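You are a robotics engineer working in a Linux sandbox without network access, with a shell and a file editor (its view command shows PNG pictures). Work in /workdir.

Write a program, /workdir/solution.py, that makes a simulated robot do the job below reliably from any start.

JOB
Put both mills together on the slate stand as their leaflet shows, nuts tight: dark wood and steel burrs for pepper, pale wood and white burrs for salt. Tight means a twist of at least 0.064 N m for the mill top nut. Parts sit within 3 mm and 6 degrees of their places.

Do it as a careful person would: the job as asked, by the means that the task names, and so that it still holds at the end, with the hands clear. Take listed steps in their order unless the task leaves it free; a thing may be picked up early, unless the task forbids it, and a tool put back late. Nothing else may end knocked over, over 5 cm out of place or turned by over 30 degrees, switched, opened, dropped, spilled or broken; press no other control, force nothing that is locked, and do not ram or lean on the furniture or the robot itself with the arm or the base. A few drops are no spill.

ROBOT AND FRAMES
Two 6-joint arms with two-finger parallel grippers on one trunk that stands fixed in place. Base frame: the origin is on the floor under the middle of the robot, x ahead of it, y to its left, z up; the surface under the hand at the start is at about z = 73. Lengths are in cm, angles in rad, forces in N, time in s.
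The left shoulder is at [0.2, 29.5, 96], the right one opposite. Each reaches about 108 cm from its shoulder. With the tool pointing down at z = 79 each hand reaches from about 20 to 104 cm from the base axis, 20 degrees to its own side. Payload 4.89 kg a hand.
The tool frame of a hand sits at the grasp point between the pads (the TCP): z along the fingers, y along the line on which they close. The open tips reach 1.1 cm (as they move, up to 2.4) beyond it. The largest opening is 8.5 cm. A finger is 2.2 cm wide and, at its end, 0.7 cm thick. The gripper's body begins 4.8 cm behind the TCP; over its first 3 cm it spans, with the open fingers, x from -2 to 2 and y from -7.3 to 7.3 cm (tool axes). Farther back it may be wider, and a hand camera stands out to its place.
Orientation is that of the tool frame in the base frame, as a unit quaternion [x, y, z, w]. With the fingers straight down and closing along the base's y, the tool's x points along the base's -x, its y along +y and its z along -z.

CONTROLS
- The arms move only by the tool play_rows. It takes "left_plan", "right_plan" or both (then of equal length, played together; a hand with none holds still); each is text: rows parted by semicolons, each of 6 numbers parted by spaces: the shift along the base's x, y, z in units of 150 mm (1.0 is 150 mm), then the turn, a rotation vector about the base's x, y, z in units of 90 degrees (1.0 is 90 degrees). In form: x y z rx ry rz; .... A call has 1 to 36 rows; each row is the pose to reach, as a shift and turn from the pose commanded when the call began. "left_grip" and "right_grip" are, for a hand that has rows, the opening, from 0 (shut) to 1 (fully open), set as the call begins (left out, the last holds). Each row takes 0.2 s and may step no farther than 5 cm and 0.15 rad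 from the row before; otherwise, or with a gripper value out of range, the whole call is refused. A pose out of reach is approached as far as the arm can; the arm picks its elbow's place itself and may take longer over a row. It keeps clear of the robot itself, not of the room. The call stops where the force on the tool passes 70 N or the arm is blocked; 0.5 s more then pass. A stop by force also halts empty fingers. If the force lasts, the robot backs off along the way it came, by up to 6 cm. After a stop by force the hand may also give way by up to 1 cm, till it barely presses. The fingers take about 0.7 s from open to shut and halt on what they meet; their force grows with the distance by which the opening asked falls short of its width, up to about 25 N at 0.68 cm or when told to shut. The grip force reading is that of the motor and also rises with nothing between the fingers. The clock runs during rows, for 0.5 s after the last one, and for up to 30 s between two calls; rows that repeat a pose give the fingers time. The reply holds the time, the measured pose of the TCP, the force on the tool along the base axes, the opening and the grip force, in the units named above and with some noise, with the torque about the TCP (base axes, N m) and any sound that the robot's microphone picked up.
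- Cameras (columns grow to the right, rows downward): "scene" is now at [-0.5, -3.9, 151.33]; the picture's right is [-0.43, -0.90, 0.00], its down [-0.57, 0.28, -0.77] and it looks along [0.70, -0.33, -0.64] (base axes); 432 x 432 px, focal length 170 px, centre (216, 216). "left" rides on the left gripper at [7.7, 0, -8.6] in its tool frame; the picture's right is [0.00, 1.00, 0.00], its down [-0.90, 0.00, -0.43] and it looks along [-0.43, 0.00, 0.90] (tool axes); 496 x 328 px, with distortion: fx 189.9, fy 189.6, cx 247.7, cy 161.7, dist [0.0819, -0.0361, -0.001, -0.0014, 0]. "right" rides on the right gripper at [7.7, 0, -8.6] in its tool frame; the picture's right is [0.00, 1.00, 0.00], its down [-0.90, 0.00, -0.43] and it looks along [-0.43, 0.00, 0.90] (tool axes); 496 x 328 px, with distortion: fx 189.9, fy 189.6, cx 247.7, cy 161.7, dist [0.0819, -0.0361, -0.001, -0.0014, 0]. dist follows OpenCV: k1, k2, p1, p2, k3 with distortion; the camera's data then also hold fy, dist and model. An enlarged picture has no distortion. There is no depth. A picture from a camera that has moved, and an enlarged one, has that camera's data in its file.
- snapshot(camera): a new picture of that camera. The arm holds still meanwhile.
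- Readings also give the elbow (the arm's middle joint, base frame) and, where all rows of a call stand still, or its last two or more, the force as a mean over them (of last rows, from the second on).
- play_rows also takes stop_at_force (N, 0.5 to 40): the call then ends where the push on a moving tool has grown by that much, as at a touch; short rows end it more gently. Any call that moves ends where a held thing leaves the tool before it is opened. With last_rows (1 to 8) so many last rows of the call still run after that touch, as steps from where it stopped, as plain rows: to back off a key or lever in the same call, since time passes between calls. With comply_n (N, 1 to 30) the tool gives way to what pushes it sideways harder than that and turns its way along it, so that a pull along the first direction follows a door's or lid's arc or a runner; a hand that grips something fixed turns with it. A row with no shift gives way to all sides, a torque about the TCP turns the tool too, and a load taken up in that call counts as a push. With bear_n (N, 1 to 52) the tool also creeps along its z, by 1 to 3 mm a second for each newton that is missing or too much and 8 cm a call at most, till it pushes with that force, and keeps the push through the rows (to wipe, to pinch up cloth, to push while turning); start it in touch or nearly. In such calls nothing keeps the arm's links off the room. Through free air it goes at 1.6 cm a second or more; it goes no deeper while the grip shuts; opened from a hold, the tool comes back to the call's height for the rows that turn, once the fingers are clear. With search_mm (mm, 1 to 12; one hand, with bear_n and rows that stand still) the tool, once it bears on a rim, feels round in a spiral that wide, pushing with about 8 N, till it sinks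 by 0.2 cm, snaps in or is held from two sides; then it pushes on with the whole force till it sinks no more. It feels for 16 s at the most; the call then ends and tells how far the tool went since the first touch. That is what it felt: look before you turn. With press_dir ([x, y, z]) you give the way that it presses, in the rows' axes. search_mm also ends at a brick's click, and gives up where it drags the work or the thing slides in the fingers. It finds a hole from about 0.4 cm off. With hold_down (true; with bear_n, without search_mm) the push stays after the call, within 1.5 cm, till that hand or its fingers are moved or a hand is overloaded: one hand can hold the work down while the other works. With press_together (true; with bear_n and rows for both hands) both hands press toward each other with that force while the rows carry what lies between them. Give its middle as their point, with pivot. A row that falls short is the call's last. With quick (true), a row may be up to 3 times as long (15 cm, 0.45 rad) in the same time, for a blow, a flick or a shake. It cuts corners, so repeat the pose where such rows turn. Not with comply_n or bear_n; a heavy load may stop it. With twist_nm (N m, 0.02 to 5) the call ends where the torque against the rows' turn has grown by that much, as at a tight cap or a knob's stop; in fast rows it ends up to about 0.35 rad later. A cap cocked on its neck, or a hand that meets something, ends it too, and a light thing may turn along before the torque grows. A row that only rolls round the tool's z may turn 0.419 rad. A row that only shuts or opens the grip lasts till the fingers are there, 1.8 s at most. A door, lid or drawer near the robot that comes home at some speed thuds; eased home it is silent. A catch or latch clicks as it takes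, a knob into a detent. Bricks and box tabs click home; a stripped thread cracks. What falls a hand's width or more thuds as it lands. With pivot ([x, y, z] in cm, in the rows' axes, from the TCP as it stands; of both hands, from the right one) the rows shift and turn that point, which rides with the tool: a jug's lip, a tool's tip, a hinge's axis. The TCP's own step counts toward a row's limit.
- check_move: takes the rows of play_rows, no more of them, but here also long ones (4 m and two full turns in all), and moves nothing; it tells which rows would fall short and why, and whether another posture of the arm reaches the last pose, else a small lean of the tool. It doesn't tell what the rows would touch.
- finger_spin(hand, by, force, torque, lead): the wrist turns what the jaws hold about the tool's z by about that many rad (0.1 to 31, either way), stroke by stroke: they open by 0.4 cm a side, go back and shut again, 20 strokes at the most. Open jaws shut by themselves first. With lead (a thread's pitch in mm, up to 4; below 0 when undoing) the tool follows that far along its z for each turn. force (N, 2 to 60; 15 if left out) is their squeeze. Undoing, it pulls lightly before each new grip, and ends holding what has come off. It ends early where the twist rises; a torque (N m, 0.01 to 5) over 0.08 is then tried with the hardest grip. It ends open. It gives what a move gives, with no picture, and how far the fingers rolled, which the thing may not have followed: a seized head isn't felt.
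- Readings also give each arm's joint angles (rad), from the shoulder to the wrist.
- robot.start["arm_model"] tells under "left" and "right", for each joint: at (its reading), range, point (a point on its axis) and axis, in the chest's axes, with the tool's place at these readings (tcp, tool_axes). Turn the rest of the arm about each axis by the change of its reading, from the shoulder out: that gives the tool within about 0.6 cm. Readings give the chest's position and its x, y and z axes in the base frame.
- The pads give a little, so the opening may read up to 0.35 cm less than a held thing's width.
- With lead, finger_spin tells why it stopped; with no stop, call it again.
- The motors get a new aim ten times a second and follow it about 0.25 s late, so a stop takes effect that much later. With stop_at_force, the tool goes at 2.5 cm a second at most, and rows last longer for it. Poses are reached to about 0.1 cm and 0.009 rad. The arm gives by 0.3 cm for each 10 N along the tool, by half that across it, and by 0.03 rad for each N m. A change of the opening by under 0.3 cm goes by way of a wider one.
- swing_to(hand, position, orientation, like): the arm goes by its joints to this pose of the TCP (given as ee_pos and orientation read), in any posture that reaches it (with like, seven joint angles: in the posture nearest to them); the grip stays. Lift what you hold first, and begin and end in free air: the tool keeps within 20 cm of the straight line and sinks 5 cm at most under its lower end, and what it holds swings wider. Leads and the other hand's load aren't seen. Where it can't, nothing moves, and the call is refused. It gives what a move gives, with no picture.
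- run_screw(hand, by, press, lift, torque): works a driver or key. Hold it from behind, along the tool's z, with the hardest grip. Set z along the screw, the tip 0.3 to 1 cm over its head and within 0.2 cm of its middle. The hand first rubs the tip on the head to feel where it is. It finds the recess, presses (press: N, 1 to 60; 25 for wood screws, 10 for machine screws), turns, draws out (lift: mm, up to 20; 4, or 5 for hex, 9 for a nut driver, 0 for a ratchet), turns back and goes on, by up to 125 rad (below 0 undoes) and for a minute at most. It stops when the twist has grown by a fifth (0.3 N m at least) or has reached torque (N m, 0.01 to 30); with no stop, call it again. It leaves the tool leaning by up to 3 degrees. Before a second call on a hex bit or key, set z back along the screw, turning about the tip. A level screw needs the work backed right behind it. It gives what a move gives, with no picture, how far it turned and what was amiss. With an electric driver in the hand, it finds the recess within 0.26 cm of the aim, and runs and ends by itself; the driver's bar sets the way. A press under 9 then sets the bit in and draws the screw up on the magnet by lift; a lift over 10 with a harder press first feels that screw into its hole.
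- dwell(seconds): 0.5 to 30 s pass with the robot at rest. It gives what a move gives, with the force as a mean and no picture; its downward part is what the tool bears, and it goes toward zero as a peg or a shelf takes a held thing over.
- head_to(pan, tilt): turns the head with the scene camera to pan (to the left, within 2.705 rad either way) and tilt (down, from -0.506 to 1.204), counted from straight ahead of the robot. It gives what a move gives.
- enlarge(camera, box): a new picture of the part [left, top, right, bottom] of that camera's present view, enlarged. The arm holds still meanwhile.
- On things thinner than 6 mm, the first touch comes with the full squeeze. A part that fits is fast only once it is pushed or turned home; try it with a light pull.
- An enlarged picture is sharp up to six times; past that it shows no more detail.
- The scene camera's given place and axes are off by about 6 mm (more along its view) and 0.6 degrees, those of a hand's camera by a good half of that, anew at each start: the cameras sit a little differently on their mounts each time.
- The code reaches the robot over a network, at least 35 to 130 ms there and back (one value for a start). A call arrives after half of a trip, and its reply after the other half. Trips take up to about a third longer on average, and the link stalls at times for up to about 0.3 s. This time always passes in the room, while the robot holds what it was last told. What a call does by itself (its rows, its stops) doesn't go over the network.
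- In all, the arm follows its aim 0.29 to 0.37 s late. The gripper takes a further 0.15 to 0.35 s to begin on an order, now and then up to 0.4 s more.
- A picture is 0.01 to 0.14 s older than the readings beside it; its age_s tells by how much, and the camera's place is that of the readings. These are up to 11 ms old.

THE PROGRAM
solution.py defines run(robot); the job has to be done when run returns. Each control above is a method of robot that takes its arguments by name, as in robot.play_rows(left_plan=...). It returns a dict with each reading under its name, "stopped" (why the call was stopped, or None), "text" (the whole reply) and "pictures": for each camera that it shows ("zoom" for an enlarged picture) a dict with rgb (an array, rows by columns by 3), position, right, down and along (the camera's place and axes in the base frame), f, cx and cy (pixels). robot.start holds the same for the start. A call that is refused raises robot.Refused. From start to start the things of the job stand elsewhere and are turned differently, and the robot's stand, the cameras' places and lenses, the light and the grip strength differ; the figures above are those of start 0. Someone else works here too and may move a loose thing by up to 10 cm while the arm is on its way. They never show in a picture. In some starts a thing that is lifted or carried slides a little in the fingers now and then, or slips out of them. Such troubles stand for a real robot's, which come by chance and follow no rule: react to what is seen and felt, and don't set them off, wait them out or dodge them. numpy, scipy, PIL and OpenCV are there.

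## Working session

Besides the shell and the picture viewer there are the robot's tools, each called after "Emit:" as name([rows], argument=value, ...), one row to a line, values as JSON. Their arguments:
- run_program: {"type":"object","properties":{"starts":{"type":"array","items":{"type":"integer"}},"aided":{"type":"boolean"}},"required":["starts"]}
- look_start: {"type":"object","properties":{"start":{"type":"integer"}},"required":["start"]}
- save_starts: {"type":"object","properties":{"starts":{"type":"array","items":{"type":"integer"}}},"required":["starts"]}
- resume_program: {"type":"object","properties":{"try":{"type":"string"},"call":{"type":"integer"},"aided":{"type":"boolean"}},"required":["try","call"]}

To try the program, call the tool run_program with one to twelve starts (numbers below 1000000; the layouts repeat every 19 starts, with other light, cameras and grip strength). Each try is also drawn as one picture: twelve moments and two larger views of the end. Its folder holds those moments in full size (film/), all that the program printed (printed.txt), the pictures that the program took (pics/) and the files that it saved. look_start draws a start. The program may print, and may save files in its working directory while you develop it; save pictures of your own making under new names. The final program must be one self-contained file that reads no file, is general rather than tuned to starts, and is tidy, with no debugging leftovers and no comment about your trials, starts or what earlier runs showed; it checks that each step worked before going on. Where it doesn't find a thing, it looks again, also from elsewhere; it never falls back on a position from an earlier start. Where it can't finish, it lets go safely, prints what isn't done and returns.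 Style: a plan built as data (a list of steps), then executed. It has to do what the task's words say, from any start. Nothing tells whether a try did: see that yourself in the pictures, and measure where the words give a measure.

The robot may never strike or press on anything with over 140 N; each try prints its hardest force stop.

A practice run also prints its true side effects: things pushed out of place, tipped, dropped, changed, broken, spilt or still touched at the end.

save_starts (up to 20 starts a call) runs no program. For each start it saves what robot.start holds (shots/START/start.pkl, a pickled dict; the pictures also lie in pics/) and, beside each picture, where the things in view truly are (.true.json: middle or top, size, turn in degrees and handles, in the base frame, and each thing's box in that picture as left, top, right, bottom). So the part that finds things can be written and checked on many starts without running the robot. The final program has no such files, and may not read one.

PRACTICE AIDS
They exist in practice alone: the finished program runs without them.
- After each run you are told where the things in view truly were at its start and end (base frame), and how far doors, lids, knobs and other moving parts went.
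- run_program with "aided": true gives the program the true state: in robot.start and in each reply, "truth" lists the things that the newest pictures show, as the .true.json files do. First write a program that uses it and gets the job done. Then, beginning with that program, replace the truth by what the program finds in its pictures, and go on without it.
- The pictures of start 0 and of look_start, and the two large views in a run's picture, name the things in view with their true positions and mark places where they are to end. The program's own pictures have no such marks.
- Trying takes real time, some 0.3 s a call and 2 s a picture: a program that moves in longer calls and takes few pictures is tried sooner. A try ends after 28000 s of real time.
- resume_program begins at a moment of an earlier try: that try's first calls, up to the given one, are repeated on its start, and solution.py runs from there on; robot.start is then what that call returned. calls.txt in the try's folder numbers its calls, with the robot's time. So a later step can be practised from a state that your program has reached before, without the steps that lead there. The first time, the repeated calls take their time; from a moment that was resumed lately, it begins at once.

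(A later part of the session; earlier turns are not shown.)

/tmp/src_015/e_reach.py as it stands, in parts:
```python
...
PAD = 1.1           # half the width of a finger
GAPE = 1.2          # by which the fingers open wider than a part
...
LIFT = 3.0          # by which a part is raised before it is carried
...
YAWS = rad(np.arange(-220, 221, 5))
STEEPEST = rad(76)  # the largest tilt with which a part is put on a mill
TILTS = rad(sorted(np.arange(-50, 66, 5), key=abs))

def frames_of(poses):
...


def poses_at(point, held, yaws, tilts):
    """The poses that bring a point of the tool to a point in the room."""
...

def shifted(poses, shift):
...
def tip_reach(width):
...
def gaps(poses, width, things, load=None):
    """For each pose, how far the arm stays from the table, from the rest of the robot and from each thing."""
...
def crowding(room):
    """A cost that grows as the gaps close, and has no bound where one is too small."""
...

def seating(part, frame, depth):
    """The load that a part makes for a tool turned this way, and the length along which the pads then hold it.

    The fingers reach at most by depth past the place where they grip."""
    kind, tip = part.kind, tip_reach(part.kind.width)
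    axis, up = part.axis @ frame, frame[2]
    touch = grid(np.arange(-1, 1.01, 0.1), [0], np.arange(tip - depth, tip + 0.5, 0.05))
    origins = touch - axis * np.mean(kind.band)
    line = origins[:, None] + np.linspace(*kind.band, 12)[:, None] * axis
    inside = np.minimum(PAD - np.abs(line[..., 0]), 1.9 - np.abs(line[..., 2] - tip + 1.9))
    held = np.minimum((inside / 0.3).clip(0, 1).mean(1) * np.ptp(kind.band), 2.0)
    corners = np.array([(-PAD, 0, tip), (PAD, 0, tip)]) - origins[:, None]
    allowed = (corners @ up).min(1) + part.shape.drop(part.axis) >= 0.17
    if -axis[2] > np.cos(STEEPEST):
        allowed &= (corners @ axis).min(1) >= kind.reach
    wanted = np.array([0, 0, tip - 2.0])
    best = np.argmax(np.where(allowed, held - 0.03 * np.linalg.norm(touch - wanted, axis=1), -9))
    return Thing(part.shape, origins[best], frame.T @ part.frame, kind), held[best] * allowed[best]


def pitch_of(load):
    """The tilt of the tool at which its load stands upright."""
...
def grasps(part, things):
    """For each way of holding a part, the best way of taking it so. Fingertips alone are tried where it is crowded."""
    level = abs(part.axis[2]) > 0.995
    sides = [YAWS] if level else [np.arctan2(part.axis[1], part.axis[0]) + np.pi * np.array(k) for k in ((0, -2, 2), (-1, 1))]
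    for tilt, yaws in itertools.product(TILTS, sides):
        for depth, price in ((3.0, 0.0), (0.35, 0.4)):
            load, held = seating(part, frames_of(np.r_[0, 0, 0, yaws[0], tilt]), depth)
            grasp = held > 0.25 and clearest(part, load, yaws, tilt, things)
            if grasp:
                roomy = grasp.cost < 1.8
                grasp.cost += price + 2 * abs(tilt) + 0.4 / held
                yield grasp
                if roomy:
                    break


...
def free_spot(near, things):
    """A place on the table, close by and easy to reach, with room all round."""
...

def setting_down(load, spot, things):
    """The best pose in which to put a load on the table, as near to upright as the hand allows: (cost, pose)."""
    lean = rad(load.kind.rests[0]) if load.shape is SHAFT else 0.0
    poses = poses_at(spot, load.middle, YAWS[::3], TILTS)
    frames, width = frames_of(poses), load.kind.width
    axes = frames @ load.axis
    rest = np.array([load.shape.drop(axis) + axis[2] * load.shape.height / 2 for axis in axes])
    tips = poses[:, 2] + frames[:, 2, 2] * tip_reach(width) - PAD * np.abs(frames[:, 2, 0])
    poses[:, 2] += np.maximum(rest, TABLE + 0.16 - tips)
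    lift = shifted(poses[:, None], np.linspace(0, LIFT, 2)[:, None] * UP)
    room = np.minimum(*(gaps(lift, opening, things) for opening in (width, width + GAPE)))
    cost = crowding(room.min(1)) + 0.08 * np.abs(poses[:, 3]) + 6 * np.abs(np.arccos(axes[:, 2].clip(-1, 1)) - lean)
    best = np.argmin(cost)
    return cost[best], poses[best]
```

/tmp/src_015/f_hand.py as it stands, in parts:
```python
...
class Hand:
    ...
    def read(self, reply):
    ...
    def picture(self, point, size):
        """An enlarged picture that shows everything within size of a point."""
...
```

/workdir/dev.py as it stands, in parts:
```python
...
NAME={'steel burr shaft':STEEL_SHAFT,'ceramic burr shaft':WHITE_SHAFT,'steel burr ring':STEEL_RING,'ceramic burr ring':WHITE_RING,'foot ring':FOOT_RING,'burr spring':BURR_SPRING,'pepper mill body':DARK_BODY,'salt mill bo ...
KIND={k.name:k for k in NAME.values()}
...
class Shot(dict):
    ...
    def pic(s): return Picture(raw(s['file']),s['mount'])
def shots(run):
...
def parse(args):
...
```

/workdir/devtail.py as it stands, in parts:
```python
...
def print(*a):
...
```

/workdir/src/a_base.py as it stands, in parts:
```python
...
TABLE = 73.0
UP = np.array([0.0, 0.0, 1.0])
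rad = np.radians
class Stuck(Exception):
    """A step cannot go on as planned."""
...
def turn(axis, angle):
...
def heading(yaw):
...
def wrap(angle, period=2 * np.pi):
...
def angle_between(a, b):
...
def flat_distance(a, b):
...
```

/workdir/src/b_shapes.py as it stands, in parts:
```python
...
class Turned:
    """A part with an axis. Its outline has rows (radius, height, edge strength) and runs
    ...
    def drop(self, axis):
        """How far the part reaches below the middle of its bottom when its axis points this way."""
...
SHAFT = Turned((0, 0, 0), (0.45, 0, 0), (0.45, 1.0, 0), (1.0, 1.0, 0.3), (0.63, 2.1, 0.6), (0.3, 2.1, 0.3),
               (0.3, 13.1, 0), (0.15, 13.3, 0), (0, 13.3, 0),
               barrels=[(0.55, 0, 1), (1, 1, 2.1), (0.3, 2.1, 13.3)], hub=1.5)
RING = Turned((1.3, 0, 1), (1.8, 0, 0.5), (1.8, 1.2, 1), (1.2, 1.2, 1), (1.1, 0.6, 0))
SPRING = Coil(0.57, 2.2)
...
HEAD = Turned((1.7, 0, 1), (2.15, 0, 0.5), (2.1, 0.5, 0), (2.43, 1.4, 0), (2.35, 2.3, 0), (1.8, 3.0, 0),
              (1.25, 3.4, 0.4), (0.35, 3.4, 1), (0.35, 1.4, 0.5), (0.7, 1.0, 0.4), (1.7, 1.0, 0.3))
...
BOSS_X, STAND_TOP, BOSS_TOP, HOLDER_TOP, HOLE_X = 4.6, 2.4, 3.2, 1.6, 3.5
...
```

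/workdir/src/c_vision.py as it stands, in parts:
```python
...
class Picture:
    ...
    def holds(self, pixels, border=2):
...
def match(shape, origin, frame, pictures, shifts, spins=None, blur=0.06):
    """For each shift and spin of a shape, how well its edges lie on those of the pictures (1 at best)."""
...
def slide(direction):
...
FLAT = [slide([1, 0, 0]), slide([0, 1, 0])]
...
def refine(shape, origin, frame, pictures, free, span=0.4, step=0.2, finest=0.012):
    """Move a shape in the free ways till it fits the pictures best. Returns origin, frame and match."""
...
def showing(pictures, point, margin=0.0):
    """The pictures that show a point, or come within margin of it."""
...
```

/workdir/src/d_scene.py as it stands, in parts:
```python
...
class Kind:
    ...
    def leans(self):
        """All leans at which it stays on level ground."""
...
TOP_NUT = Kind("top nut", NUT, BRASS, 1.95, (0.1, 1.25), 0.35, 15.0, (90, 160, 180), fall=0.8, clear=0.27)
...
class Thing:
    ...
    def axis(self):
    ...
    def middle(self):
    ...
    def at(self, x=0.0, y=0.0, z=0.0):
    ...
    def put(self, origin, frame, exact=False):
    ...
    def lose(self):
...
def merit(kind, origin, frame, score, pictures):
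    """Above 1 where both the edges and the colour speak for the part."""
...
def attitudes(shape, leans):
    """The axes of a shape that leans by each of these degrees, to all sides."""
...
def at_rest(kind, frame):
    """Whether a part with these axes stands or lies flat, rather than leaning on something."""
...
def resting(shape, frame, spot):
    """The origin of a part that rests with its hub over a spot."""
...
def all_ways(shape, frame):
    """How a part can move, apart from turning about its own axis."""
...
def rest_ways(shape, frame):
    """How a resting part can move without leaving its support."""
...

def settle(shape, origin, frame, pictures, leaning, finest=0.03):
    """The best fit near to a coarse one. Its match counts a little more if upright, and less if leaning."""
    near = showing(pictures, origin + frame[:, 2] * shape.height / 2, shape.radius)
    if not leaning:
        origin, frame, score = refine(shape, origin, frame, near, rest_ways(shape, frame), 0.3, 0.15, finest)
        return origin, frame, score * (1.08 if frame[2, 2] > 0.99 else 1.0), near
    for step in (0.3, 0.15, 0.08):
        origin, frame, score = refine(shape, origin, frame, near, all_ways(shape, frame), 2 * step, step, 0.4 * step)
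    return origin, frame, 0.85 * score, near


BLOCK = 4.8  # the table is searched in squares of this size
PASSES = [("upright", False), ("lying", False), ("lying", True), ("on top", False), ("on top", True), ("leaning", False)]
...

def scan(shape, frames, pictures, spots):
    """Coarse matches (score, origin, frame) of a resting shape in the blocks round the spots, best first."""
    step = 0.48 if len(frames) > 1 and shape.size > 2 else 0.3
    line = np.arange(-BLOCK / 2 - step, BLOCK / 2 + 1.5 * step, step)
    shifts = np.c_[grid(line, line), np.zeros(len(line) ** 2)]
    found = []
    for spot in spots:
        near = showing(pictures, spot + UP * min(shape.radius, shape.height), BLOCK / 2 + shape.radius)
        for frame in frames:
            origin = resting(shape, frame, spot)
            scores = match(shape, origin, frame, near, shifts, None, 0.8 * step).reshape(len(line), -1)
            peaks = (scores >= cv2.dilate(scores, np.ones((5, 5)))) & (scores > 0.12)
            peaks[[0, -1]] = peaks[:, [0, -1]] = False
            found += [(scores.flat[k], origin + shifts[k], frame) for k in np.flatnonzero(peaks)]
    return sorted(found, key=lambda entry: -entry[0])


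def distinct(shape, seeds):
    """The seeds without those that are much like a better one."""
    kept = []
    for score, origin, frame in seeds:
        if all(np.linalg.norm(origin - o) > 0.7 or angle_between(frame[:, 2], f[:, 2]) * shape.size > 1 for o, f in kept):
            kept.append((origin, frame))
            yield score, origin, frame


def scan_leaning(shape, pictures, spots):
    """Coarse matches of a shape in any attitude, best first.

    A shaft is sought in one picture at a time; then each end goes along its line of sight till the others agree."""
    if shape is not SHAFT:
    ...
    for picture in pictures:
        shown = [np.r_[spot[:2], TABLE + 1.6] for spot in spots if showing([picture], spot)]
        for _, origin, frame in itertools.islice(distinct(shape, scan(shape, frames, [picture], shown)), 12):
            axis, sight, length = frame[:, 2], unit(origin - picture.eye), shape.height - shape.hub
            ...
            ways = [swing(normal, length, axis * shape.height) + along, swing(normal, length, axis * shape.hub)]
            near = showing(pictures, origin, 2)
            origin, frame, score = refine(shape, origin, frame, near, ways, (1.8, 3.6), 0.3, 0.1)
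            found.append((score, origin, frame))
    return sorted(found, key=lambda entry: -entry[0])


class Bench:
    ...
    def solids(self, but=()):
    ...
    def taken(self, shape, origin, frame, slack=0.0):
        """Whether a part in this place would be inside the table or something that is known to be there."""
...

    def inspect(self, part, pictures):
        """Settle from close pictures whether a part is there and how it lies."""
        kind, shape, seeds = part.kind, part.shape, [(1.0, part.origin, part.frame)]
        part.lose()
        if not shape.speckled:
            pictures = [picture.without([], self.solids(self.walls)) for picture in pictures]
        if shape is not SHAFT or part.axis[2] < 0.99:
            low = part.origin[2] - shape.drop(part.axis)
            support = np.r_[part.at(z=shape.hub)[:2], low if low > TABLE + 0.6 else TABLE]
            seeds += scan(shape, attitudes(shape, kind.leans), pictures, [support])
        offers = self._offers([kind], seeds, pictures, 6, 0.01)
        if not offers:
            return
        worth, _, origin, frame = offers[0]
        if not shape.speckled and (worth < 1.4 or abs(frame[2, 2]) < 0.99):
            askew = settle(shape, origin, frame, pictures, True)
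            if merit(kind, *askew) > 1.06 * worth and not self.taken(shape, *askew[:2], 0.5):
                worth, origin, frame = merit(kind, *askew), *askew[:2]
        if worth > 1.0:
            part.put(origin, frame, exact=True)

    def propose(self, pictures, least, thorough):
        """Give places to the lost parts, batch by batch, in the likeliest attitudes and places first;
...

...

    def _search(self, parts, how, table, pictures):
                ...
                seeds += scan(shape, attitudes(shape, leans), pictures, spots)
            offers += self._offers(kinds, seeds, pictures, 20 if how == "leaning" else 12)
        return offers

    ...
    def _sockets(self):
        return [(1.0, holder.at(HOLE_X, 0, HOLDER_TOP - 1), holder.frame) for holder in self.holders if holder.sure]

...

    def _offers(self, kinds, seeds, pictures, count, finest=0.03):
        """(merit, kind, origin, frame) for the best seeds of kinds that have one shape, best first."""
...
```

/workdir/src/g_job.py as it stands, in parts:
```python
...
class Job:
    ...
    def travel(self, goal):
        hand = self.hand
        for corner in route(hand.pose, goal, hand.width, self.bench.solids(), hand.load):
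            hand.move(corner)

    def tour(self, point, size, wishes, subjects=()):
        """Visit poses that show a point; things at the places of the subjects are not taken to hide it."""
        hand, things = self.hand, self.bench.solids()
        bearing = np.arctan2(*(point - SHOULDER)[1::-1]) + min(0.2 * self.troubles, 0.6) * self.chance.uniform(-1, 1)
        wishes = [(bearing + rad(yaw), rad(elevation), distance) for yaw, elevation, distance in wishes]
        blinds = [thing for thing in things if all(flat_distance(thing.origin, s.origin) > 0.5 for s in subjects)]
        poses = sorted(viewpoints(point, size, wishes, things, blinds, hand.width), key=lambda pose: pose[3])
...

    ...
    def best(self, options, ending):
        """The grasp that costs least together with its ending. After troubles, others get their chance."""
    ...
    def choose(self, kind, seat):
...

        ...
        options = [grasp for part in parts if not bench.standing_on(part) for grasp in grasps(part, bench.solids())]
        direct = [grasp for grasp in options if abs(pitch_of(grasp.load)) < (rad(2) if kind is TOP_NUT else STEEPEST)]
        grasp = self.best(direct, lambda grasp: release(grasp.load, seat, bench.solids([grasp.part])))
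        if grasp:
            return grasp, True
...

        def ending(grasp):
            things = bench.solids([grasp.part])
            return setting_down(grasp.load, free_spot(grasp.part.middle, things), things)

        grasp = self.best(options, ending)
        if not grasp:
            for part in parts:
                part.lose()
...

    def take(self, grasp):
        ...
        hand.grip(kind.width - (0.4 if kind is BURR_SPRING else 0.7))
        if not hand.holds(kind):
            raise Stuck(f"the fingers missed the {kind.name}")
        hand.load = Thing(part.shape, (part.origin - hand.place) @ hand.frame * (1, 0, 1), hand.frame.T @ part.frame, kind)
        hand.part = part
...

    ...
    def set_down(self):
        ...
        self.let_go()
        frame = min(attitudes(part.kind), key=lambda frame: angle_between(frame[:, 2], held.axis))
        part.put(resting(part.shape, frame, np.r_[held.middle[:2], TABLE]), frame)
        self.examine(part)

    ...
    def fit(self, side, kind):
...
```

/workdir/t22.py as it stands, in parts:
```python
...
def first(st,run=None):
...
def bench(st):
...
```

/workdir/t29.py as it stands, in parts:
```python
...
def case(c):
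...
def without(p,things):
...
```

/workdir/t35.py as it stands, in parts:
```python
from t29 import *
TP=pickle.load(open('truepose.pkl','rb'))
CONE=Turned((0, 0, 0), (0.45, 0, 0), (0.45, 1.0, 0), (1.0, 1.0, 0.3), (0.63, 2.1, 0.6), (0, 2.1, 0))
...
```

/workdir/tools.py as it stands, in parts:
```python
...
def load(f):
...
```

View /tmp/a.png

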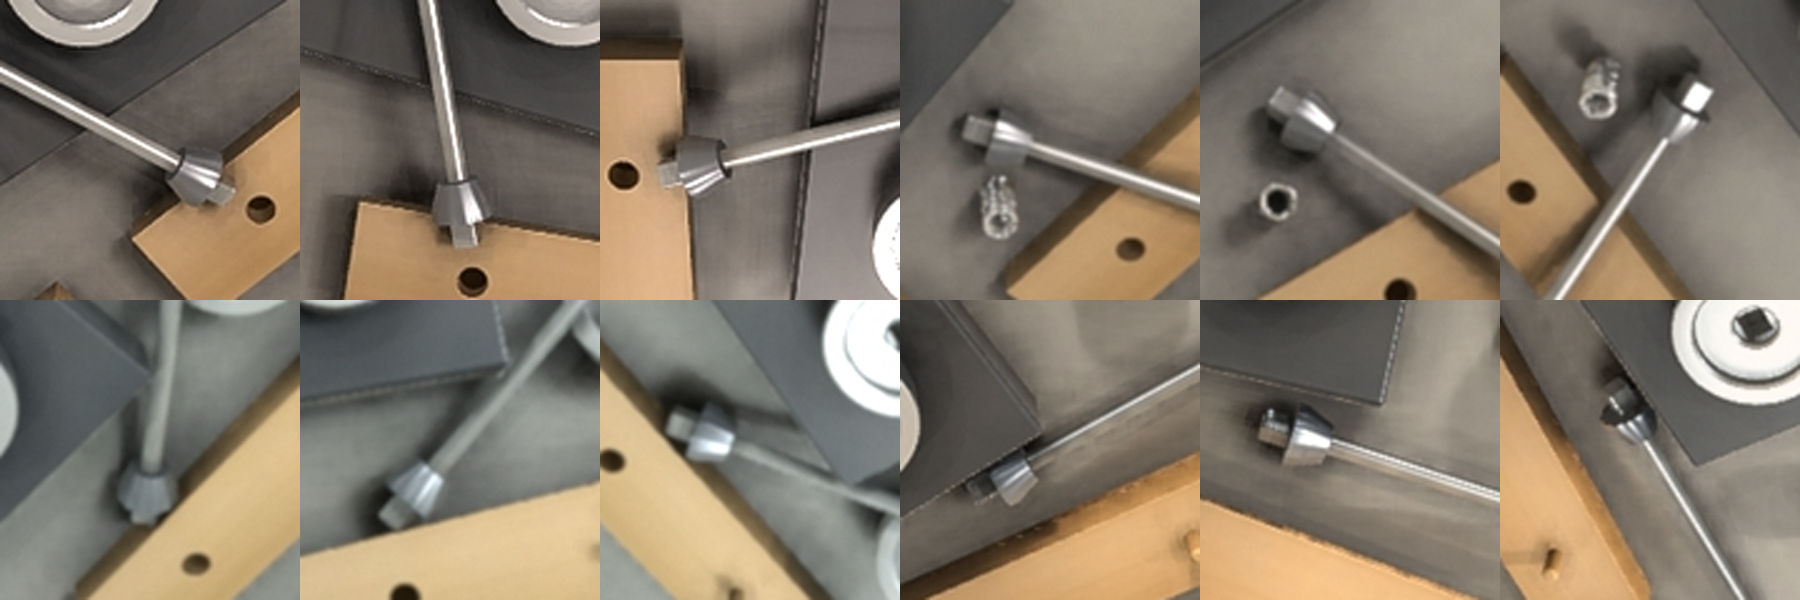

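```bash
cd /workdir && export OMP_NUM_THREADS=1 && python - <<'E'
p='/workdir/src/b_shapes.py'; s=open(p).read()
s=s.replace('''RING = Turned((1.3''','''CONE = Turned((0, 0, 0), (0.45, 0, 0), (0.45, 1.0, 0), (1.0, 1.0, 0.3), (0.63, 2.1, 0.6), (0, 2.1, 0))  # the shaft's end
RING = Turned((1.3''')
open(p,'w').write(s)
p='/workdir/src/d_scene.py'; s=open(p).read()
def between(a,b): return s[s.index(a):s.index(b)]
s=s.replace(between('def settle(','BLOCK = 4.8'),'''def find_cone(origin, frame, pictures):
    """A rod shows only its line. This is the shaft on that line, either way round, whose cone fits best."""
    ends = (origin, frame), (origin + SHAFT.height * frame[:, 2], frame @ turn((1, 0, 0), np.pi))
    fits = (refine(CONE, *end, pictures, [slide(frame[:, 2])], 6, 0.15, 0.1) for end in ends)
    return max(fits, key=lambda fit: fit[2])[:2]


def settle(shape, origin, frame, pictures, leaning, finest=0.03):
    """The best fit near to a coarse one, and the pictures that show it. Likelier attitudes count for more."""
    near = showing(pictures, origin + frame[:, 2] * shape.height / 2, shape.radius)
    fallen_shaft = shape is SHAFT and frame[2, 2] < 0.9
    if leaning:
        for step in (0.3, 0.15, 0.08):
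            origin, frame, score = refine(shape, origin, frame, near, all_ways(shape, frame), 2 * step, step, 0.4 * step)
            if fallen_shaft and step > 0.2:
                origin, frame = find_cone(origin, frame, near)
    else:
        origin, frame, score = refine(shape, origin, frame, near, rest_ways(shape, frame), 0.3, 0.15, finest)
    if fallen_shaft:
        score = 0.6 * (score + refine(CONE, origin, frame, near, FLAT, 0.1, 0.1, 0.04)[2])
    return origin, frame, score * (0.85 if leaning else 1.08 if frame[2, 2] > 0.99 else 1.0), near


''')
open(p,'w').write(s)
E
(timeout 570 python t34.py 4 5 11 13 14 18 24 > /tmp/o1 2>&1 &  timeout 570 python t34.py 29 30 34 35 36 42 50 > /tmp/o2 2>&1; wait); cat /tmp/o1 /tmp/o2 | sort -n
```

```text
4 white burr  85 48s OK m2.18 d0.0 lean85 low0.7 | m1.46 d49.1 lean93 low0.0 | m1.23 d51.7 lean93 low0.0
5 steel burr  83 45s OK m1.38 d0.0 lean83 low1.1 | m1.37 d2.3 lean93 low2.4 | m1.01 d15.6 lean93 low0.0
11 steel burr  79 41s OK m0.93 d0.4 lean79 low-0.0
13 white burr  102 47s OK m2.19 d0.1 lean102 low0.5 | m1.00 d3.0 lean76 low-0.2 | m1.00 d16.3 lean93 low0.0
14 steel burr  93 43s OK m1.27 d0.1 lean93 low0.0 | OK m1.08 d0.4 lean93 low0.0
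18 white burr  80 43s OK m1.88 d0.0 lean80 low0.0 | m0.99 d38.6 lean105 low-0.2 | m0.85 d2.2 lean93 low2.4
24 white burr  101 45s m2.43 d0.9 lean93 low1.6 | m0.84 d10.1 lean93 low0.0 | m0.82 d12.4 lean93 low0.0
29 steel burr  82 47s m1.43 d34.0 lean93 low0.0 | OK m1.35 d0.1 lean83 low0.1
30 white burr  78 47s OK m2.01 d0.0 lean79 low0.1 | m1.13 d2.9 lean79 low-0.4 | m0.90 d52.4 lean93 low0.0
34 white burr  93 41s OK m2.13 d0.2 lean93 low0.0
35 white burr  69 46s OK m2.03 d0.0 lean69 low0.2 | m0.83 d45.1 lean93 low0.0
36 steel burr  93 49s m1.34 d0.6 lean93 low0.0
42 steel burr  93 48s OK m1.64 d0.1 lean93 low0.0 | m0.92 d31.2 lean90 low1.2
50 steel burr  93 41s OK m1.63 d0.0 lean93 low1.6 | m0.99 d4.8 lean89 low-0.2 | m0.90 d1.6 lean93 low0.0
```

```bash
cd /workdir && export OMP_NUM_THREADS=1 && cat > t36.py <<'E'
# inspect on the close-ups that followed the drops
from t29 import *
TP=pickle.load(open('truepose.pkl','rb'))
for i,c in enumerate(C):
    if i not in TP or i==47 or f'h{i%2}' not in sys.argv: continue
    k=KIND[c['kind']]; nxt=min([d['call'] for d in C if d['run']==c['run'] and d['call']>c['call']]+[9999]); seen=[]
    D=[d for d in shots(c['run']) if c['call']<d.call<nxt and d.what=='examine' and parse(d.args)[0] is k]
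    for _,g in itertools.groupby(D,key=lambda d:d.args):
        g=list(g)[:2]; _,mid,z=parse(g[0].args)
        if any(np.linalg.norm(mid-m)<1.5 for m in seen): continue
        seen.append(mid); B,part,_=case(c); ps=[d.pic() for d in g]; T=Thing(k.shape,*TP[i])
        T0=[t for t in g[0].truth if NAME.get(t['name']) is k and np.linalg.norm(np.subtract(t['centre'],c['truth']['centre']))<0.3]
        if not T0: continue
        # seed: best standard attitude at the logged middle
        fr=[f for f in attitudes(k.shape,k.leans) if abs(f[2,2]-z)<0.03] or attitudes(k.shape,[np.degrees(np.arccos(z))])
        f=max(fr,key=lambda f:match(k.shape,mid-f[:,2]*k.shape.height/2,f,ps,np.zeros((1,3)),None,0.3)[0]); out=[]
        for seed in [(mid-f[:,2]*k.shape.height/2,f)]+([(T.origin+[.2,-.2,.2],turn(UP,0.03)@T.frame)] if flat_distance(mid,T.middle)<5 else []):
            part.put(*seed); B.inspect(part,ps)
            if not part.sure: out.append('lost'); continue
            qs=[p.without([],B.solids(B.walls+[part])) for p in ps]; w=merit(k,*settle(k.shape,part.origin,part.frame,qs,not at_rest(k,part.frame)))
            d=np.linalg.norm(part.middle-c['truth']['centre']); out.append(f"m{w:.2f} d{d:.2f} ang{np.degrees(angle_between(part.axis,T.axis)):.0f} {'flat' if at_rest(k,part.frame) else ''}")
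        print(i,c['kind'][:11],c['truth']['tilt'],f"off {flat_distance(mid,T.middle):.1f}",' | '.join(out),flush=True)
E
(timeout 570 python t36.py h0 > /tmp/o1 2>&1 &  timeout 570 python t36.py h1 > /tmp/o2 2>&1; wait); cat /tmp/o1 /tmp/o2 | sort -n -s -k1,1
```

```text
0 foot ring 39 off 34.0 lost
0 foot ring 39 off 34.4 lost
0 foot ring 39 off 17.2 lost
0 foot ring 39 off 38.1 lost
0 foot ring 39 off 16.5 lost
0 foot ring 39 off 27.0 lost
0 foot ring 39 off 28.3 lost
0 foot ring 39 off 38.1 lost
0 foot ring 39 off 37.6 lost
0 foot ring 39 off 22.0 lost
0 foot ring 39 off 37.7 lost
4 white burr  85 off 31.0 lost
4 white burr  85 off 34.3 lost
4 white burr  85 off 28.2 lost
4 white burr  85 off 32.5 lost
4 white burr  85 off 34.5 lost
4 white burr  85 off 16.1 lost
4 white burr  85 off 16.6 lost
4 white burr  85 off 40.8 lost
4 white burr  85 off 38.5 lost
4 white burr  85 off 7.3 lost
4 white burr  85 off 17.0 lost
4 white burr  85 off 12.9 lost
4 white burr  85 off 36.4 lost
4 white burr  85 off 11.9 lost
4 white burr  85 off 7.4 lost
4 white burr  85 off 30.7 lost
4 white burr  85 off 26.2 lost
4 white burr  85 off 27.8 lost
4 white burr  85 off 29.3 lost
4 white burr  85 off 18.4 lost
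4 white burr  85 off 40.2 lost
4 white burr  85 off 8.9 lost
5 steel burr  83 off 28.1 lost
5 steel burr  83 off 24.4 lost
5 steel burr  83 off 2.3 m1.71 d0.72 ang1  | m1.49 d0.15 ang1 
5 steel burr  83 off 22.5 lost
11 steel burr  79 off 18.9 lost
11 steel burr  79 off 34.4 lost
11 steel burr  79 off 31.5 lost
11 steel burr  79 off 7.9 lost
11 steel burr  79 off 7.9 lost
11 steel burr  79 off 21.5 lost
11 steel burr  79 off 9.0 lost
11 steel burr  79 off 10.4 lost
11 steel burr  79 off 19.9 m1.15 d20.40 ang111 flat
11 steel burr  79 off 29.9 lost
11 steel burr  79 off 44.6 lost
11 steel burr  79 off 4.9 lost | m1.11 d0.16 ang2 
11 steel burr  79 off 7.6 lost
11 steel burr  79 off 14.8 lost
11 steel burr  79 off 13.5 lost
11 steel burr  79 off 1.0 lost | m1.01 d0.14 ang1 
11 steel burr  79 off 15.5 lost
11 steel burr  79 off 1.1 m1.11 d0.32 ang7  | lost
13 white burr  102 off 12.2 lost
13 white burr  102 off 2.6 lost | m2.20 d0.19 ang1 
13 white burr  102 off 7.9 lost
13 white burr  102 off 32.8 lost
13 white burr  102 off 31.4 lost
13 white burr  102 off 13.9 lost
13 white burr  102 off 0.2 m1.74 d0.42 ang9 flat | m2.04 d0.15 ang0 
13 white burr  102 off 20.8 lost
13 white burr  102 off 27.8 lost
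13 white burr  102 off 30.9 lost
13 white burr  102 off 25.8 lost
13 white burr  102 off 17.2 lost
13 white burr  102 off 26.3 lost
13 white burr  102 off 18.5 lost
13 white burr  102 off 17.2 m0.84 d19.38 ang99 
14 steel burr  93 off 1.0 m1.24 d0.42 ang3 flat | m1.83 d0.42 ang3 flat
18 white burr  80 off 36.5 lost
18 white burr  80 off 35.2 lost
18 white burr  80 off 7.1 lost
18 white burr  80 off 27.4 lost
18 white burr  80 off 26.1 lost
18 white burr  80 off 31.8 lost
18 white burr  80 off 30.0 lost
18 white burr  80 off 15.2 lost
18 white burr  80 off 11.5 lost
18 white burr  80 off 17.3 lost
18 white burr  80 off 15.6 lost
18 white burr  80 off 39.0 lost
18 white burr  80 off 37.6 lost
18 white burr  80 off 17.6 lost
18 white burr  80 off 40.0 lost
18 white burr  80 off 0.1 m1.56 d0.29 ang15 flat | m2.13 d0.03 ang0 
24 white burr  101 off 13.4 lost
24 white burr  101 off 39.8 lost
24 white burr  101 off 40.5 lost
24 white burr  101 off 36.6 lost
24 white burr  101 off 11.9 lost
24 white burr  101 off 38.5 lost
24 white burr  101 off 16.6 lost
24 white burr  101 off 13.6 lost
24 white burr  101 off 23.5 lost
24 white burr  101 off 4.0 lost | m2.31 d0.08 ang3 
24 white burr  101 off 0.7 m1.67 d0.40 ang7  | m2.25 d0.19 ang0 
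27 foot ring 126 off 25.9 lost
27 foot ring 126 off 29.6 lost
27 foot ring 126 off 27.9 lost
27 foot ring 126 off 18.0 lost
27 foot ring 126 off 17.7 lost
28 foot ring 24 off 0.1 lost | m1.42 d0.16 ang3 
29 steel burr  82 off 27.9 lost
29 steel burr  82 off 21.1 lost
29 steel burr  82 off 1.9 lost | m1.72 d0.06 ang1 
29 steel burr  82 off 3.4 lost | m1.88 d0.16 ang1 
30 white burr  78 off 10.9 lost
30 white burr  78 off 30.9 lost
30 white burr  78 off 1.1 m1.13 d7.22 ang85 flat | m1.99 d0.06 ang0 
30 white burr  78 off 14.7 lost
30 white burr  78 off 8.6 lost
30 white burr  78 off 5.8 lost
30 white burr  78 off 17.8 lost
30 white burr  78 off 0.5 m1.16 d0.13 ang12  | m1.99 d0.22 ang1 
34 white burr  93 off 0.0 m1.71 d0.12 ang2 flat | m1.46 d0.22 ang1 
35 white burr  69 off 30.4 lost
35 white burr  69 off 29.4 lost
35 white burr  69 off 8.6 lost
35 white burr  69 off 18.8 lost
35 white burr  69 off 11.1 lost
35 white burr  69 off 14.7 lost
35 white burr  69 off 20.1 lost
35 white burr  69 off 21.7 lost
35 white burr  69 off 14.8 lost
35 white burr  69 off 13.1 lost
35 white burr  69 off 38.0 lost
35 white burr  69 off 36.7 lost
35 white burr  69 off 16.4 lost
35 white burr  69 off 27.3 lost
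35 white burr  69 off 30.4 lost
35 white burr  69 off 29.0 lost
35 white burr  69 off 12.4 lost
35 white burr  69 off 16.4 lost
35 white burr  69 off 41.4 lost
35 white burr  69 off 38.5 lost
35 white burr  69 off 14.0 lost
35 white burr  69 off 39.1 lost
35 white burr  69 off 8.8 lost
35 white burr  69 off 17.9 lost
35 white burr  69 off 12.8 lost
35 white burr  69 off 18.0 lost
35 white burr  69 off 19.9 lost
35 white burr  69 off 16.6 lost
35 white burr  69 off 8.1 lost
35 white burr  69 off 28.3 lost
35 white burr  69 off 26.4 lost
35 white burr  69 off 25.0 lost
35 white burr  69 off 21.7 lost
35 white burr  69 off 16.4 m1.04 d13.39 ang101 
36 steel burr  93 off 1.0 m1.18 d1.02 ang1 flat | m1.18 d1.02 ang1 flat
36 steel burr  93 off 27.6 lost
36 steel burr  93 off 23.7 lost
36 steel burr  93 off 28.4 lost
36 steel burr  93 off 26.9 lost
36 steel burr  93 off 22.0 lost
36 steel burr  93 off 21.4 m1.07 d13.94 ang3 flat
36 steel burr  93 off 5.5 lost
36 steel burr  93 off 16.7 m1.09 d17.82 ang170 flat
36 steel burr  93 off 3.2 lost | lost
42 steel burr  93 off 1.3 m2.09 d0.12 ang1 flat | m1.36 d1.11 ang0 
48 foot ring 44 off 17.2 lost
48 foot ring 44 off 0.6 lost | m1.51 d0.05 ang1 
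50 steel burr  93 off 1.5 lost | m1.63 d0.25 ang3 
50 steel burr  93 off 29.0 lost
50 steel burr  93 off 15.3 lost
50 steel burr  93 off 17.0 lost
50 steel burr  93 off 4.0 lost | m1.67 d0.79 ang4 
50 steel burr  93 off 19.1 lost
50 steel burr  93 off 19.2 lost
50 steel burr  93 off 17.3 lost
50 steel burr  93 off 16.6 lost
50 steel burr  93 off 16.7 lost
50 steel burr  93 off 14.3 lost
50 steel burr  93 off 14.5 lost
50 steel burr  93 off 11.7 m1.38 d6.55 ang6 
50 steel burr  93 off 17.8 lost
50 steel burr  93 off 16.3 lost
50 steel burr  93 off 13.9 lost
50 steel burr  93 off 6.4 lost
```

```bash
cd /workdir && export OMP_NUM_THREADS=1 && python - <<'E'
p='/workdir/src/d_scene.py'; s=open(p).read()
def between(a,b): return s[s.index(a):s.index(b)]
s=s.replace(between('    def inspect(self','    def propose'),'''    def inspect(self, part, pictures):
        """Settle from close pictures whether a part is there and how it lies."""
        kind, shape, guess = part.kind, part.shape, [(part.origin, part.frame)]
        part.lose()
        if not shape.speckled:
            pictures = [picture.without([], self.solids(self.walls)) for picture in pictures]
        low = part.origin[2] - shape.drop(part.axis)
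        spots = [np.r_[part.at(z=shape.hub)[:2], low if low > TABLE + 0.6 else TABLE]]
        spots = [] if shape is SHAFT and part.axis[2] > 0.9 else spots
        seeds = (guess if at_rest(kind, part.frame) else []) + scan(shape, attitudes(shape, kind.leans), pictures, spots)
        offers = self._offers([kind], seeds, pictures, 6, False, 0.01)
        if not shape.speckled and not (offers and offers[0][0] > 1.4 and offers[0][3][2, 2] > 0.99):
            seeds = guess + [offer[2:] for offer in offers[:1]] + scan_leaning(shape, pictures, spots)
            offers += self._offers([kind], seeds, pictures, 8, True)
        worth, _, *place = max(offers, key=lambda offer: offer[0], default=(0, kind))
        if worth > 1.0:
            part.put(*place, exact=True)

''')
s=s.replace("offers += self._offers(kinds, seeds, pictures, 20 if how == \"leaning\" else 12)","offers += self._offers(kinds, seeds, pictures, 20 if how == \"leaning\" else 12, how == \"leaning\")")
s=s[:s.index('    def _offers(self')]+'''    def _offers(self, kinds, seeds, pictures, count, leaning, finest=0.03):
        """(merit, kind, origin, frame) for the first seeds, and for kinds that have one shape; best first."""
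        shape, offers = kinds[0].shape, []
        seeds = (seed for seed in seeds if not self.taken(shape, *seed, 0.9 * leaning))
        for seed in itertools.islice(distinct(shape, seeds), count):
            fit = settle(shape, *seed, pictures, leaning, finest)
            if not (leaning and self.taken(shape, *fit[:2], 0.5)):
                offers += [(merit(kind, *fit), kind, *fit[:2]) for kind in kinds]
        return sorted(offers, key=lambda offer: -offer[0])
'''
s=s.replace("return [(1.0, holder.at(HOLE_X","return [(holder.at(HOLE_X")
s=s.replace('''def scan(shape, frames, pictures, spots):
    """Coarse matches (score, origin, frame) of a resting shape in the blocks round the spots, best first."""''','''def ranked(fits):
    return [(origin, frame) for origin, frame, _ in sorted(fits, key=lambda fit: -fit[2])]


def scan(shape, frames, pictures, spots):
    """Coarse matches (origin, frame) of a resting shape in the blocks round the spots, best first."""''')
s=s.replace('''            found += [(scores.flat[k], origin + shifts[k], frame) for k in np.flatnonzero(peaks)]
    return sorted(found, key=lambda entry: -entry[0])''','''            found += [(origin + shifts[k], frame, scores.flat[k]) for k in np.flatnonzero(peaks)]
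    return ranked(found)''')
s=s.replace("    for score, origin, frame in seeds:\n        if all","    for origin, frame in seeds:\n        if all").replace("yield score, origin, frame","yield origin, frame")
s=s.replace("for _, origin, frame in itertools.islice(distinct(shape, scan(","for origin, frame in itertools.islice(distinct(shape, scan(")
s=s.replace('''            near = showing(pictures, origin, 2)
            origin, frame, score = refine(shape, origin, frame, near, ways, (1.8, 3.6), 0.3, 0.1)
            found.append((score, origin, frame))
    return sorted(found, key=lambda entry: -entry[0])''','''            found.append(refine(shape, origin, frame, showing(pictures, origin, 2), ways, (1.8, 3.6), 0.3, 0.1))
    return ranked(found)''')
s=s.replace('''    fits = (refine(CONE, *end, pictures, [slide(frame[:, 2])], 6, 0.15, 0.1) for end in ends)
    return max(fits, key=lambda fit: fit[2])[:2]''','''    return ranked(refine(CONE, *end, pictures, [slide(frame[:, 2])], 6, 0.15, 0.1) for end in ends)[0]''')
open(p,'w').write(s)
s=open('t36.py').read()
s=s.replace("        if any(np.linalg.norm(mid-m)<1.5 for m in seen): continue\n","        if any(np.linalg.norm(mid-m)<1.5 for m in seen) or (flat_distance(mid,Thing(k.shape,*TP[i]).middle)>5)!=('far' in sys.argv): continue\n")
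s=s.replace("        print(i,c['kind']","        if 'far' not in sys.argv or out!=['lost']: print(i,c['kind']")
open('t36.py','w').write(s)
E
(timeout 570 python t36.py h0 > /tmp/o1 2>&1 &  timeout 570 python t36.py h1 > /tmp/o2 2>&1; wait); cat /tmp/o1 /tmp/o2 | sort -n -s -k1,1
```

```text
5 steel burr  83 off 2.3 m1.51 d0.15 ang1  | m1.55 d0.17 ang3 
11 steel burr  79 off 4.9 m1.08 d0.16 ang2  | m1.04 d0.14 ang2 
11 steel burr  79 off 1.0 m1.01 d0.34 ang3  | m1.01 d0.14 ang1 
11 steel burr  79 off 1.1 m1.11 d0.32 ang7  | m0.99 d0.23 ang0 
13 white burr  102 off 2.6 lost | m2.20 d0.19 ang1 
13 white burr  102 off 0.2 m2.01 d0.17 ang1  | m2.04 d0.15 ang0 
14 steel burr  93 off 1.0 m1.22 d0.15 ang1  | m1.21 d0.18 ang1 
18 white burr  80 off 0.1 m1.56 d0.29 ang15 flat | m2.15 d0.04 ang0 
24 white burr  101 off 4.0 lost | m2.31 d0.08 ang3 
24 white burr  101 off 0.7 m2.23 d0.25 ang1  | m2.20 d0.21 ang0 
28 foot ring 24 off 0.1 m1.46 d0.12 ang1  | m1.46 d0.13 ang1 
29 steel burr  82 off 1.9 m1.70 d0.09 ang0  | m1.72 d0.06 ang1 
29 steel burr  82 off 3.4 lost | m1.88 d0.16 ang1 
30 white burr  78 off 1.1 m1.98 d0.08 ang5  | m1.99 d0.06 ang0 
30 white burr  78 off 0.5 m2.02 d0.20 ang1  | m2.02 d0.20 ang1 
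34 white burr  93 off 0.0 m1.71 d0.12 ang2 flat | m1.71 d0.13 ang2 flat
36 steel burr  93 off 1.0 m1.18 d1.02 ang1 flat | m1.18 d1.02 ang1 flat
36 steel burr  93 off 3.2 lost | m1.12 d0.15 ang1 flat
42 steel burr  93 off 1.3 m2.09 d0.12 ang1 flat | m2.09 d0.12 ang1 flat
48 foot ring 44 off 0.6 m1.50 d0.04 ang1  | m1.52 d0.02 ang1 
50 steel burr  93 off 1.5 lost | m1.63 d0.25 ang3 
50 steel burr  93 off 4.0 lost | m1.67 d0.79 ang4 
```

```bash
cd /workdir && export OMP_NUM_THREADS=1 && python - <<'E'
p='/workdir/src/e_reach.py'; s=open(p).read()
def between(a,b): return s[s.index(a):s.index(b)]
s=s[:s.index('def setting_down(')]+'''def setting_down(load, spot, things, yaws, fault):
    """The best pose in which to put a load on a spot of the table: (cost, pose). The fault is that of its axis."""
    poses = poses_at(spot, load.middle, yaws, TILTS)
    frames, width = frames_of(poses), load.kind.width
    axes = frames @ load.axis
    rest = np.array([load.shape.drop(axis) + axis[2] * load.shape.height / 2 for axis in axes])
    tips = poses[:, 2] + frames[:, 2, 2] * tip_reach(width) - PAD * np.abs(frames[:, 2, 0])
    poses[:, 2] += np.maximum(rest, TABLE + 0.16 - tips)
    lift = shifted(poses[:, None], np.linspace(0, LIFT, 2)[:, None] * UP)
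    room = np.minimum(*(gaps(lift, opening, things) for opening in (width, width + GAPE)))
    cost = crowding(room.min(1)) + 0.08 * np.abs(poses[:, 3]) + 6 * fault(axes)
    best = np.argmin(cost)
    return cost[best], poses[best]


def parking(load, near, stand, things):
    """The best pose in which to put a load aside, as near to upright as the hand allows: (cost, pose).

    A head that is set on its side rolls onto its dome, so it goes where the stand's side stops it."""
    wanted = rad(load.kind.leans[0])
    cost, pose = setting_down(load, free_spot(near, things), things, YAWS[::3],
                              lambda axes: np.abs(np.arccos(axes[:, 2].clip(-1, 1)) - wanted))
    if load.shape is not HEAD or angle_between(frames_of(pose) @ load.axis, UP) < rad(44):
        return cost, pose
    options = []
    for quarter, (depth, offsets) in enumerate([(9.2, [0]), (4.8, [0, -6, 6])] * 2):
        yaw = stand.yaw + quarter * np.pi / 2
        for offset in offsets:
            spot = stand.origin + turn(UP, yaw) @ (-depth - 2.25, offset, 0)
            options.append(setting_down(load, spot, things, wrap(yaw, np.pi) + np.pi * np.arange(-1, 2),
                                        lambda axes: np.where(axes @ heading(yaw) > 0.96, 1 - axes[:, 2], np.inf)))
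    return min(options, key=lambda option: option[0])
'''
s=s.replace('''def seating(part, frame, depth):
    """The load that a part makes for a tool turned this way, and the length along which the pads then hold it.
''','''def seating(part, frame, band, depth):
    """The load that a part makes for a tool turned this way, and the length of the band that the pads then hold.
''')
s=s.replace('''    origins = touch - axis * np.mean(kind.band)
    line = origins[:, None] + np.linspace(*kind.band, 12)[:, None] * axis''','''    origins = touch - axis * np.mean(band)
    line = origins[:, None] + np.linspace(*band, 12)[:, None] * axis''')
s=s.replace("np.ptp(kind.band), 2.0)","np.ptp(band), 2.0)")
s=s.replace('''    for tilt, yaws in itertools.product(TILTS, sides):
        for depth, price in ((3.0, 0.0), (0.35, 0.4)):
            load, held = seating(part, frames_of(np.r_[0, 0, 0, yaws[0], tilt]), depth)''','''    bands = [part.kind.band] + (ROD_BANDS if part.shape is SHAFT and part.axis[2] < 0.9 else [])
    for tilt, yaws, band in itertools.product(TILTS, sides, bands):
        for depth, price in ((3.0, 0.0), (0.35, 0.4)):
            load, held = seating(part, frames_of(np.r_[0, 0, 0, yaws[0], tilt]), band, depth)''')
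s=s.replace('''TILTS = rad(''','''ROD_BANDS = [(3.4, 5.8), (5.6, 8.2), (10.4, 12.4)]  # further heights at which a fallen shaft can be taken
TILTS = rad(''')
open(p,'w').write(s)
p='/workdir/src/g_job.py'; s=open(p).read()
s=s.replace('''        direct = [grasp for grasp in options if abs(pitch_of(grasp.load)) < (rad(2) if kind is TOP_NUT else STEEPEST)]
''','''        direct = [grasp for grasp in options if abs(pitch_of(grasp.load)) < (rad(2) if kind is TOP_NUT else STEEPEST)
                  and (kind.shape is not SHAFT or grasp.part.axis[2] > 0.9 or at_rest(kind, grasp.part.frame))]
''')
s=s.replace('''
        def ending(grasp):
            things = bench.solids([grasp.part])
            return setting_down(grasp.load, free_spot(grasp.part.middle, things), things)

        grasp = self.best(options, ending)
''','''        grasp = self.best(options, lambda grasp: parking(grasp.load, grasp.part.middle, bench.stand, bench.solids([grasp.part])))
''')
s=s.replace('''        hand, things = self.hand, self.bench.solids()
        near = hand.place + min(4 * self.troubles, 12) * heading(self.chance.uniform(0, 2 * np.pi))
        cost, pose = setting_down(hand.load, free_spot(near, things), things)
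''','''        hand = self.hand
        near = hand.place + min(4 * self.troubles, 12) * heading(self.chance.uniform(0, 2 * np.pi))
        cost, pose = parking(hand.load, near, self.bench.stand, self.bench.solids())
''')
s=s.replace('''        frame = min(attitudes(part.kind), key=lambda frame: angle_between(frame[:, 2], held.axis))
        part.put(resting(part.shape, frame, np.r_[held.middle[:2], TABLE]), frame)
''','''        frame = min(attitudes(part.shape, part.kind.leans), key=lambda frame: angle_between(frame[:, 2], held.axis))
        part.put(resting(part.shape, frame, np.r_[held.at(z=part.shape.hub)[:2], TABLE]), frame)
''')
s=s.replace('''        if not hand.holds(kind):
            raise Stuck(f"the fingers missed''','''        if not hand.holds(kind):
            part.origin = part.origin if self.troubles < 2 else None
            raise Stuck(f"the fingers missed''')
open(p,'w').write(s)
E
cat t26.py; sed -n 1,60p t19.py
```

```text
# mock: every kind dropped in every attitude at random places; does the plan get it home?
from t19 import *
import dev
dev.print=lambda *a:out.append(a[0][14:50]) if a[0].startswith('Trying') else None
def trial(st,layer,lean,rng):
    global out
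    R=Fake(st); J=Job(R); B=J.bench=bench(st); B.fitted={-1:[],1:[]}; out=[]
    side=int(rng.choice([-1,1])); kinds=dict(MILLS.values())
    for l in range(layer):
        for s in (-1,1): B.add(next(p for p in B.loose if p.kind is kinds[s][l]),s)
    kind=kinds[side][layer]; parts=[p for p in B.loose if p.kind is kind]; part=parts[0]
    for p in parts[1:]: B.loose.remove(p)
    o=part.middle; part.lose()
    while True:
        F=turn(UP,rng.uniform(0,6.3))@turn((0,1,0),rad(lean)); spot=np.r_[(o+rng.uniform(0,0.6)*(B.boss(side)-o))[:2]+rng.normal(0,7,2),TABLE]
        org=resting(kind.shape,F,spot); pts=org+kind.shape.hull()@F.T
        if spot[0]>30 and all(t.distance(pts).min()>0.02 for t in B.solids()): break
    part.put(org,F,True)
    J.hand.picture=lambda *a:None; B.sighted=lambda p,*a:p.origin; J.follow_slide=lambda:None
    J.seated=lambda *a:True
    J.examine=lambda p:(list(J.close_ups(p,52,2.2)),p.put(p.origin,p.frame,True),out.append(f'ex z{p.axis[2]:.1f}'))
    def find(k,s):
        if not part.sure: raise Lost('lost')
    J.find=find; t0=J.take
    def take(g): out.append(f'{"" if g.part is part else g.part.kind.name} c{g.cost:.1f} y{np.degrees(g.pose[3]):.0f} t{np.degrees(g.pose[4]):.0f} p{np.degrees(pitch_of(g.load)):.0f}'); R.armed=True; R.closing=False; R.kw=g.part.kind.width; t0(g)
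    J.take=take; J.hand.holds=lambda k:True; t=time.time()
    try: J.perform(Step('',Job.fit,(side,kind))); ok='ok  '
    except Lost as e: ok='FAIL'
    builtins.print(ok,st,kind.name,lean,spot[:2].round(),f'room {min(t.distance(pts).min() for t in B.solids([part]) if not B.on_mill(t) or t is B.stand):.1f}',f'cpu{time.time()-t:.0f}','; '.join(out)[:200],flush=True)
rng=np.random.default_rng(int(sys.argv[1]))
for rep in range(int(sys.argv[2])):
  for layer,k in enumerate(MILLS['pepper'][1]):
    for lean in k.rests: trial(int(rng.choice([0,1,2,3,4,5,6,7,9,11,13,16,18])),layer,lean,rng)
# mock robot: checks the planner and the job logic on the saved benches
from t22 import *
class Fake:
    class Refused(Exception): pass
    def __init__(s,st):
        s.start=pickle.load(open(f'shots/{st}/start.pkl','rb')); s.p=np.array(s.start['right_ee_pos'],float); s.R=Rotation.from_quat(s.start['right_orientation']).as_matrix(); s.w=8.5; s.yaw=0.; s.job=None; s.t=0; s.held=None; s.calls=0
    def rep(s,stopped=None):
        y=np.arctan2(-s.R[0,1],s.R[1,1]); s.yaw+=wrap(y-s.yaw)
        return {'right_ee_pos':s.p.copy(),'right_orientation':Rotation.from_matrix(s.R).as_quat(),'right_width':s.w,'stopped':stopped,'right_joint angles':[s.yaw,0,0,0,0,0,0],'left_ee_pos':LEFT_PARK,'right_ft_force':[0,0,0],'right_moment':[0,0,0],'text':'','t':s.t,'right_grip_force':20}
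    def play_rows(s,right_plan=None,left_plan=None,right_grip=None,**k):
        s.calls+=1
        if right_plan:
            rows=np.array([r.split() for r in right_plan.split(';')],float); assert len(rows)<=36,len(rows)
            d=np.diff(np.r_[np.zeros((1,6)),rows],axis=0); assert np.linalg.norm(d[:,:3],axis=1).max()*15<5
            Rs=Rotation.from_rotvec(np.r_[np.zeros((1,3)),rows[:,3:]]*np.pi/2); assert (Rs[1:]*Rs[:-1].inv()).magnitude().max()<0.15
            R0=s.R
            for r in rows:
                s.R=turn(r[3:]*np.pi/2,1)@R0; s.rep()
            s.p=s.p+rows[-1,:3]*15; s.t+=0.2*len(rows)+0.6
        if right_grip is not None:
            w=right_grip*8.5; s.w=w+0.6 if w<s.w-1 and s.p[2]<86.5 and s.closing else w; s.closing=s.w>1.7 and not s.closing and s.armed; s.armed=False
        return s.rep()
    closing=False; armed=False
    def finger_spin(s,**k): s.w+=0.8; return s.rep('the twist')
def test(st):
    R=Fake(st); J=Job(R); B=J.bench=bench(st); B.fitted={-1:[],1:[]}; out=[]
    for p in B.loose:
        if not p.sure: p.put(np.array([50.,0,73]),PLAIN)
    J.hand.picture=lambda *a:None
    B.sighted=lambda p,*a:p.origin
    J.seated=lambda part,side:(next(J.close_ups(Thing(part.shape,B.boss(side,part.kind.seat),B.stand.frame,part.kind),42,1.5,[B.stand])),True)[1]
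    J.examine=lambda p:(out.append('EXAMINE'),list(J.close_ups(p,52,2.2)),p.put(p.origin,p.frame,True))
    t0=J.take
    def take(g): out.append(f'{g.part.kind.name[:12]} c{g.cost:.1f} y{np.degrees(g.pose[3]):.0f} t{np.degrees(g.pose[4]):.0f}'+('V' if g.back[2]==1 and g.pose[4] else '')); R.armed=True; R.closing=False; t0(g)
    J.take=take; t=time.time()
    J.hand.enlarge=lambda b:None; J.photograph_table(OVERVIEW); J.photograph_table(CROSS_VIEW)
    for p in B.loose:
        n=len(list(J.close_ups(p,52,2.2))),len(J.photograph_around(p.middle))
        if n!=(2,3): out.append(f'VIEWS {n} {p.kind.name}')
    R.t=0; R.calls=0; t=time.time()
    for step in make_plan()[2:]:
        try: J.perform(step)
        except Lost as e: out.append(f'FAIL {step.what} {e}'); break
    _p(st,round(time.time()-t),'simt',round(R.t),R.calls,'; '.join(o for o in out if not o.endswith('t0') or 'FAIL' in o))
import builtins
_p=builtins.print
import dev
dev.print=lambda *a:None if a[0] in('ins',) else _p(*a)
if __name__=='__main__':
  for st in map(int,sys.argv[1:]): test(st)
```

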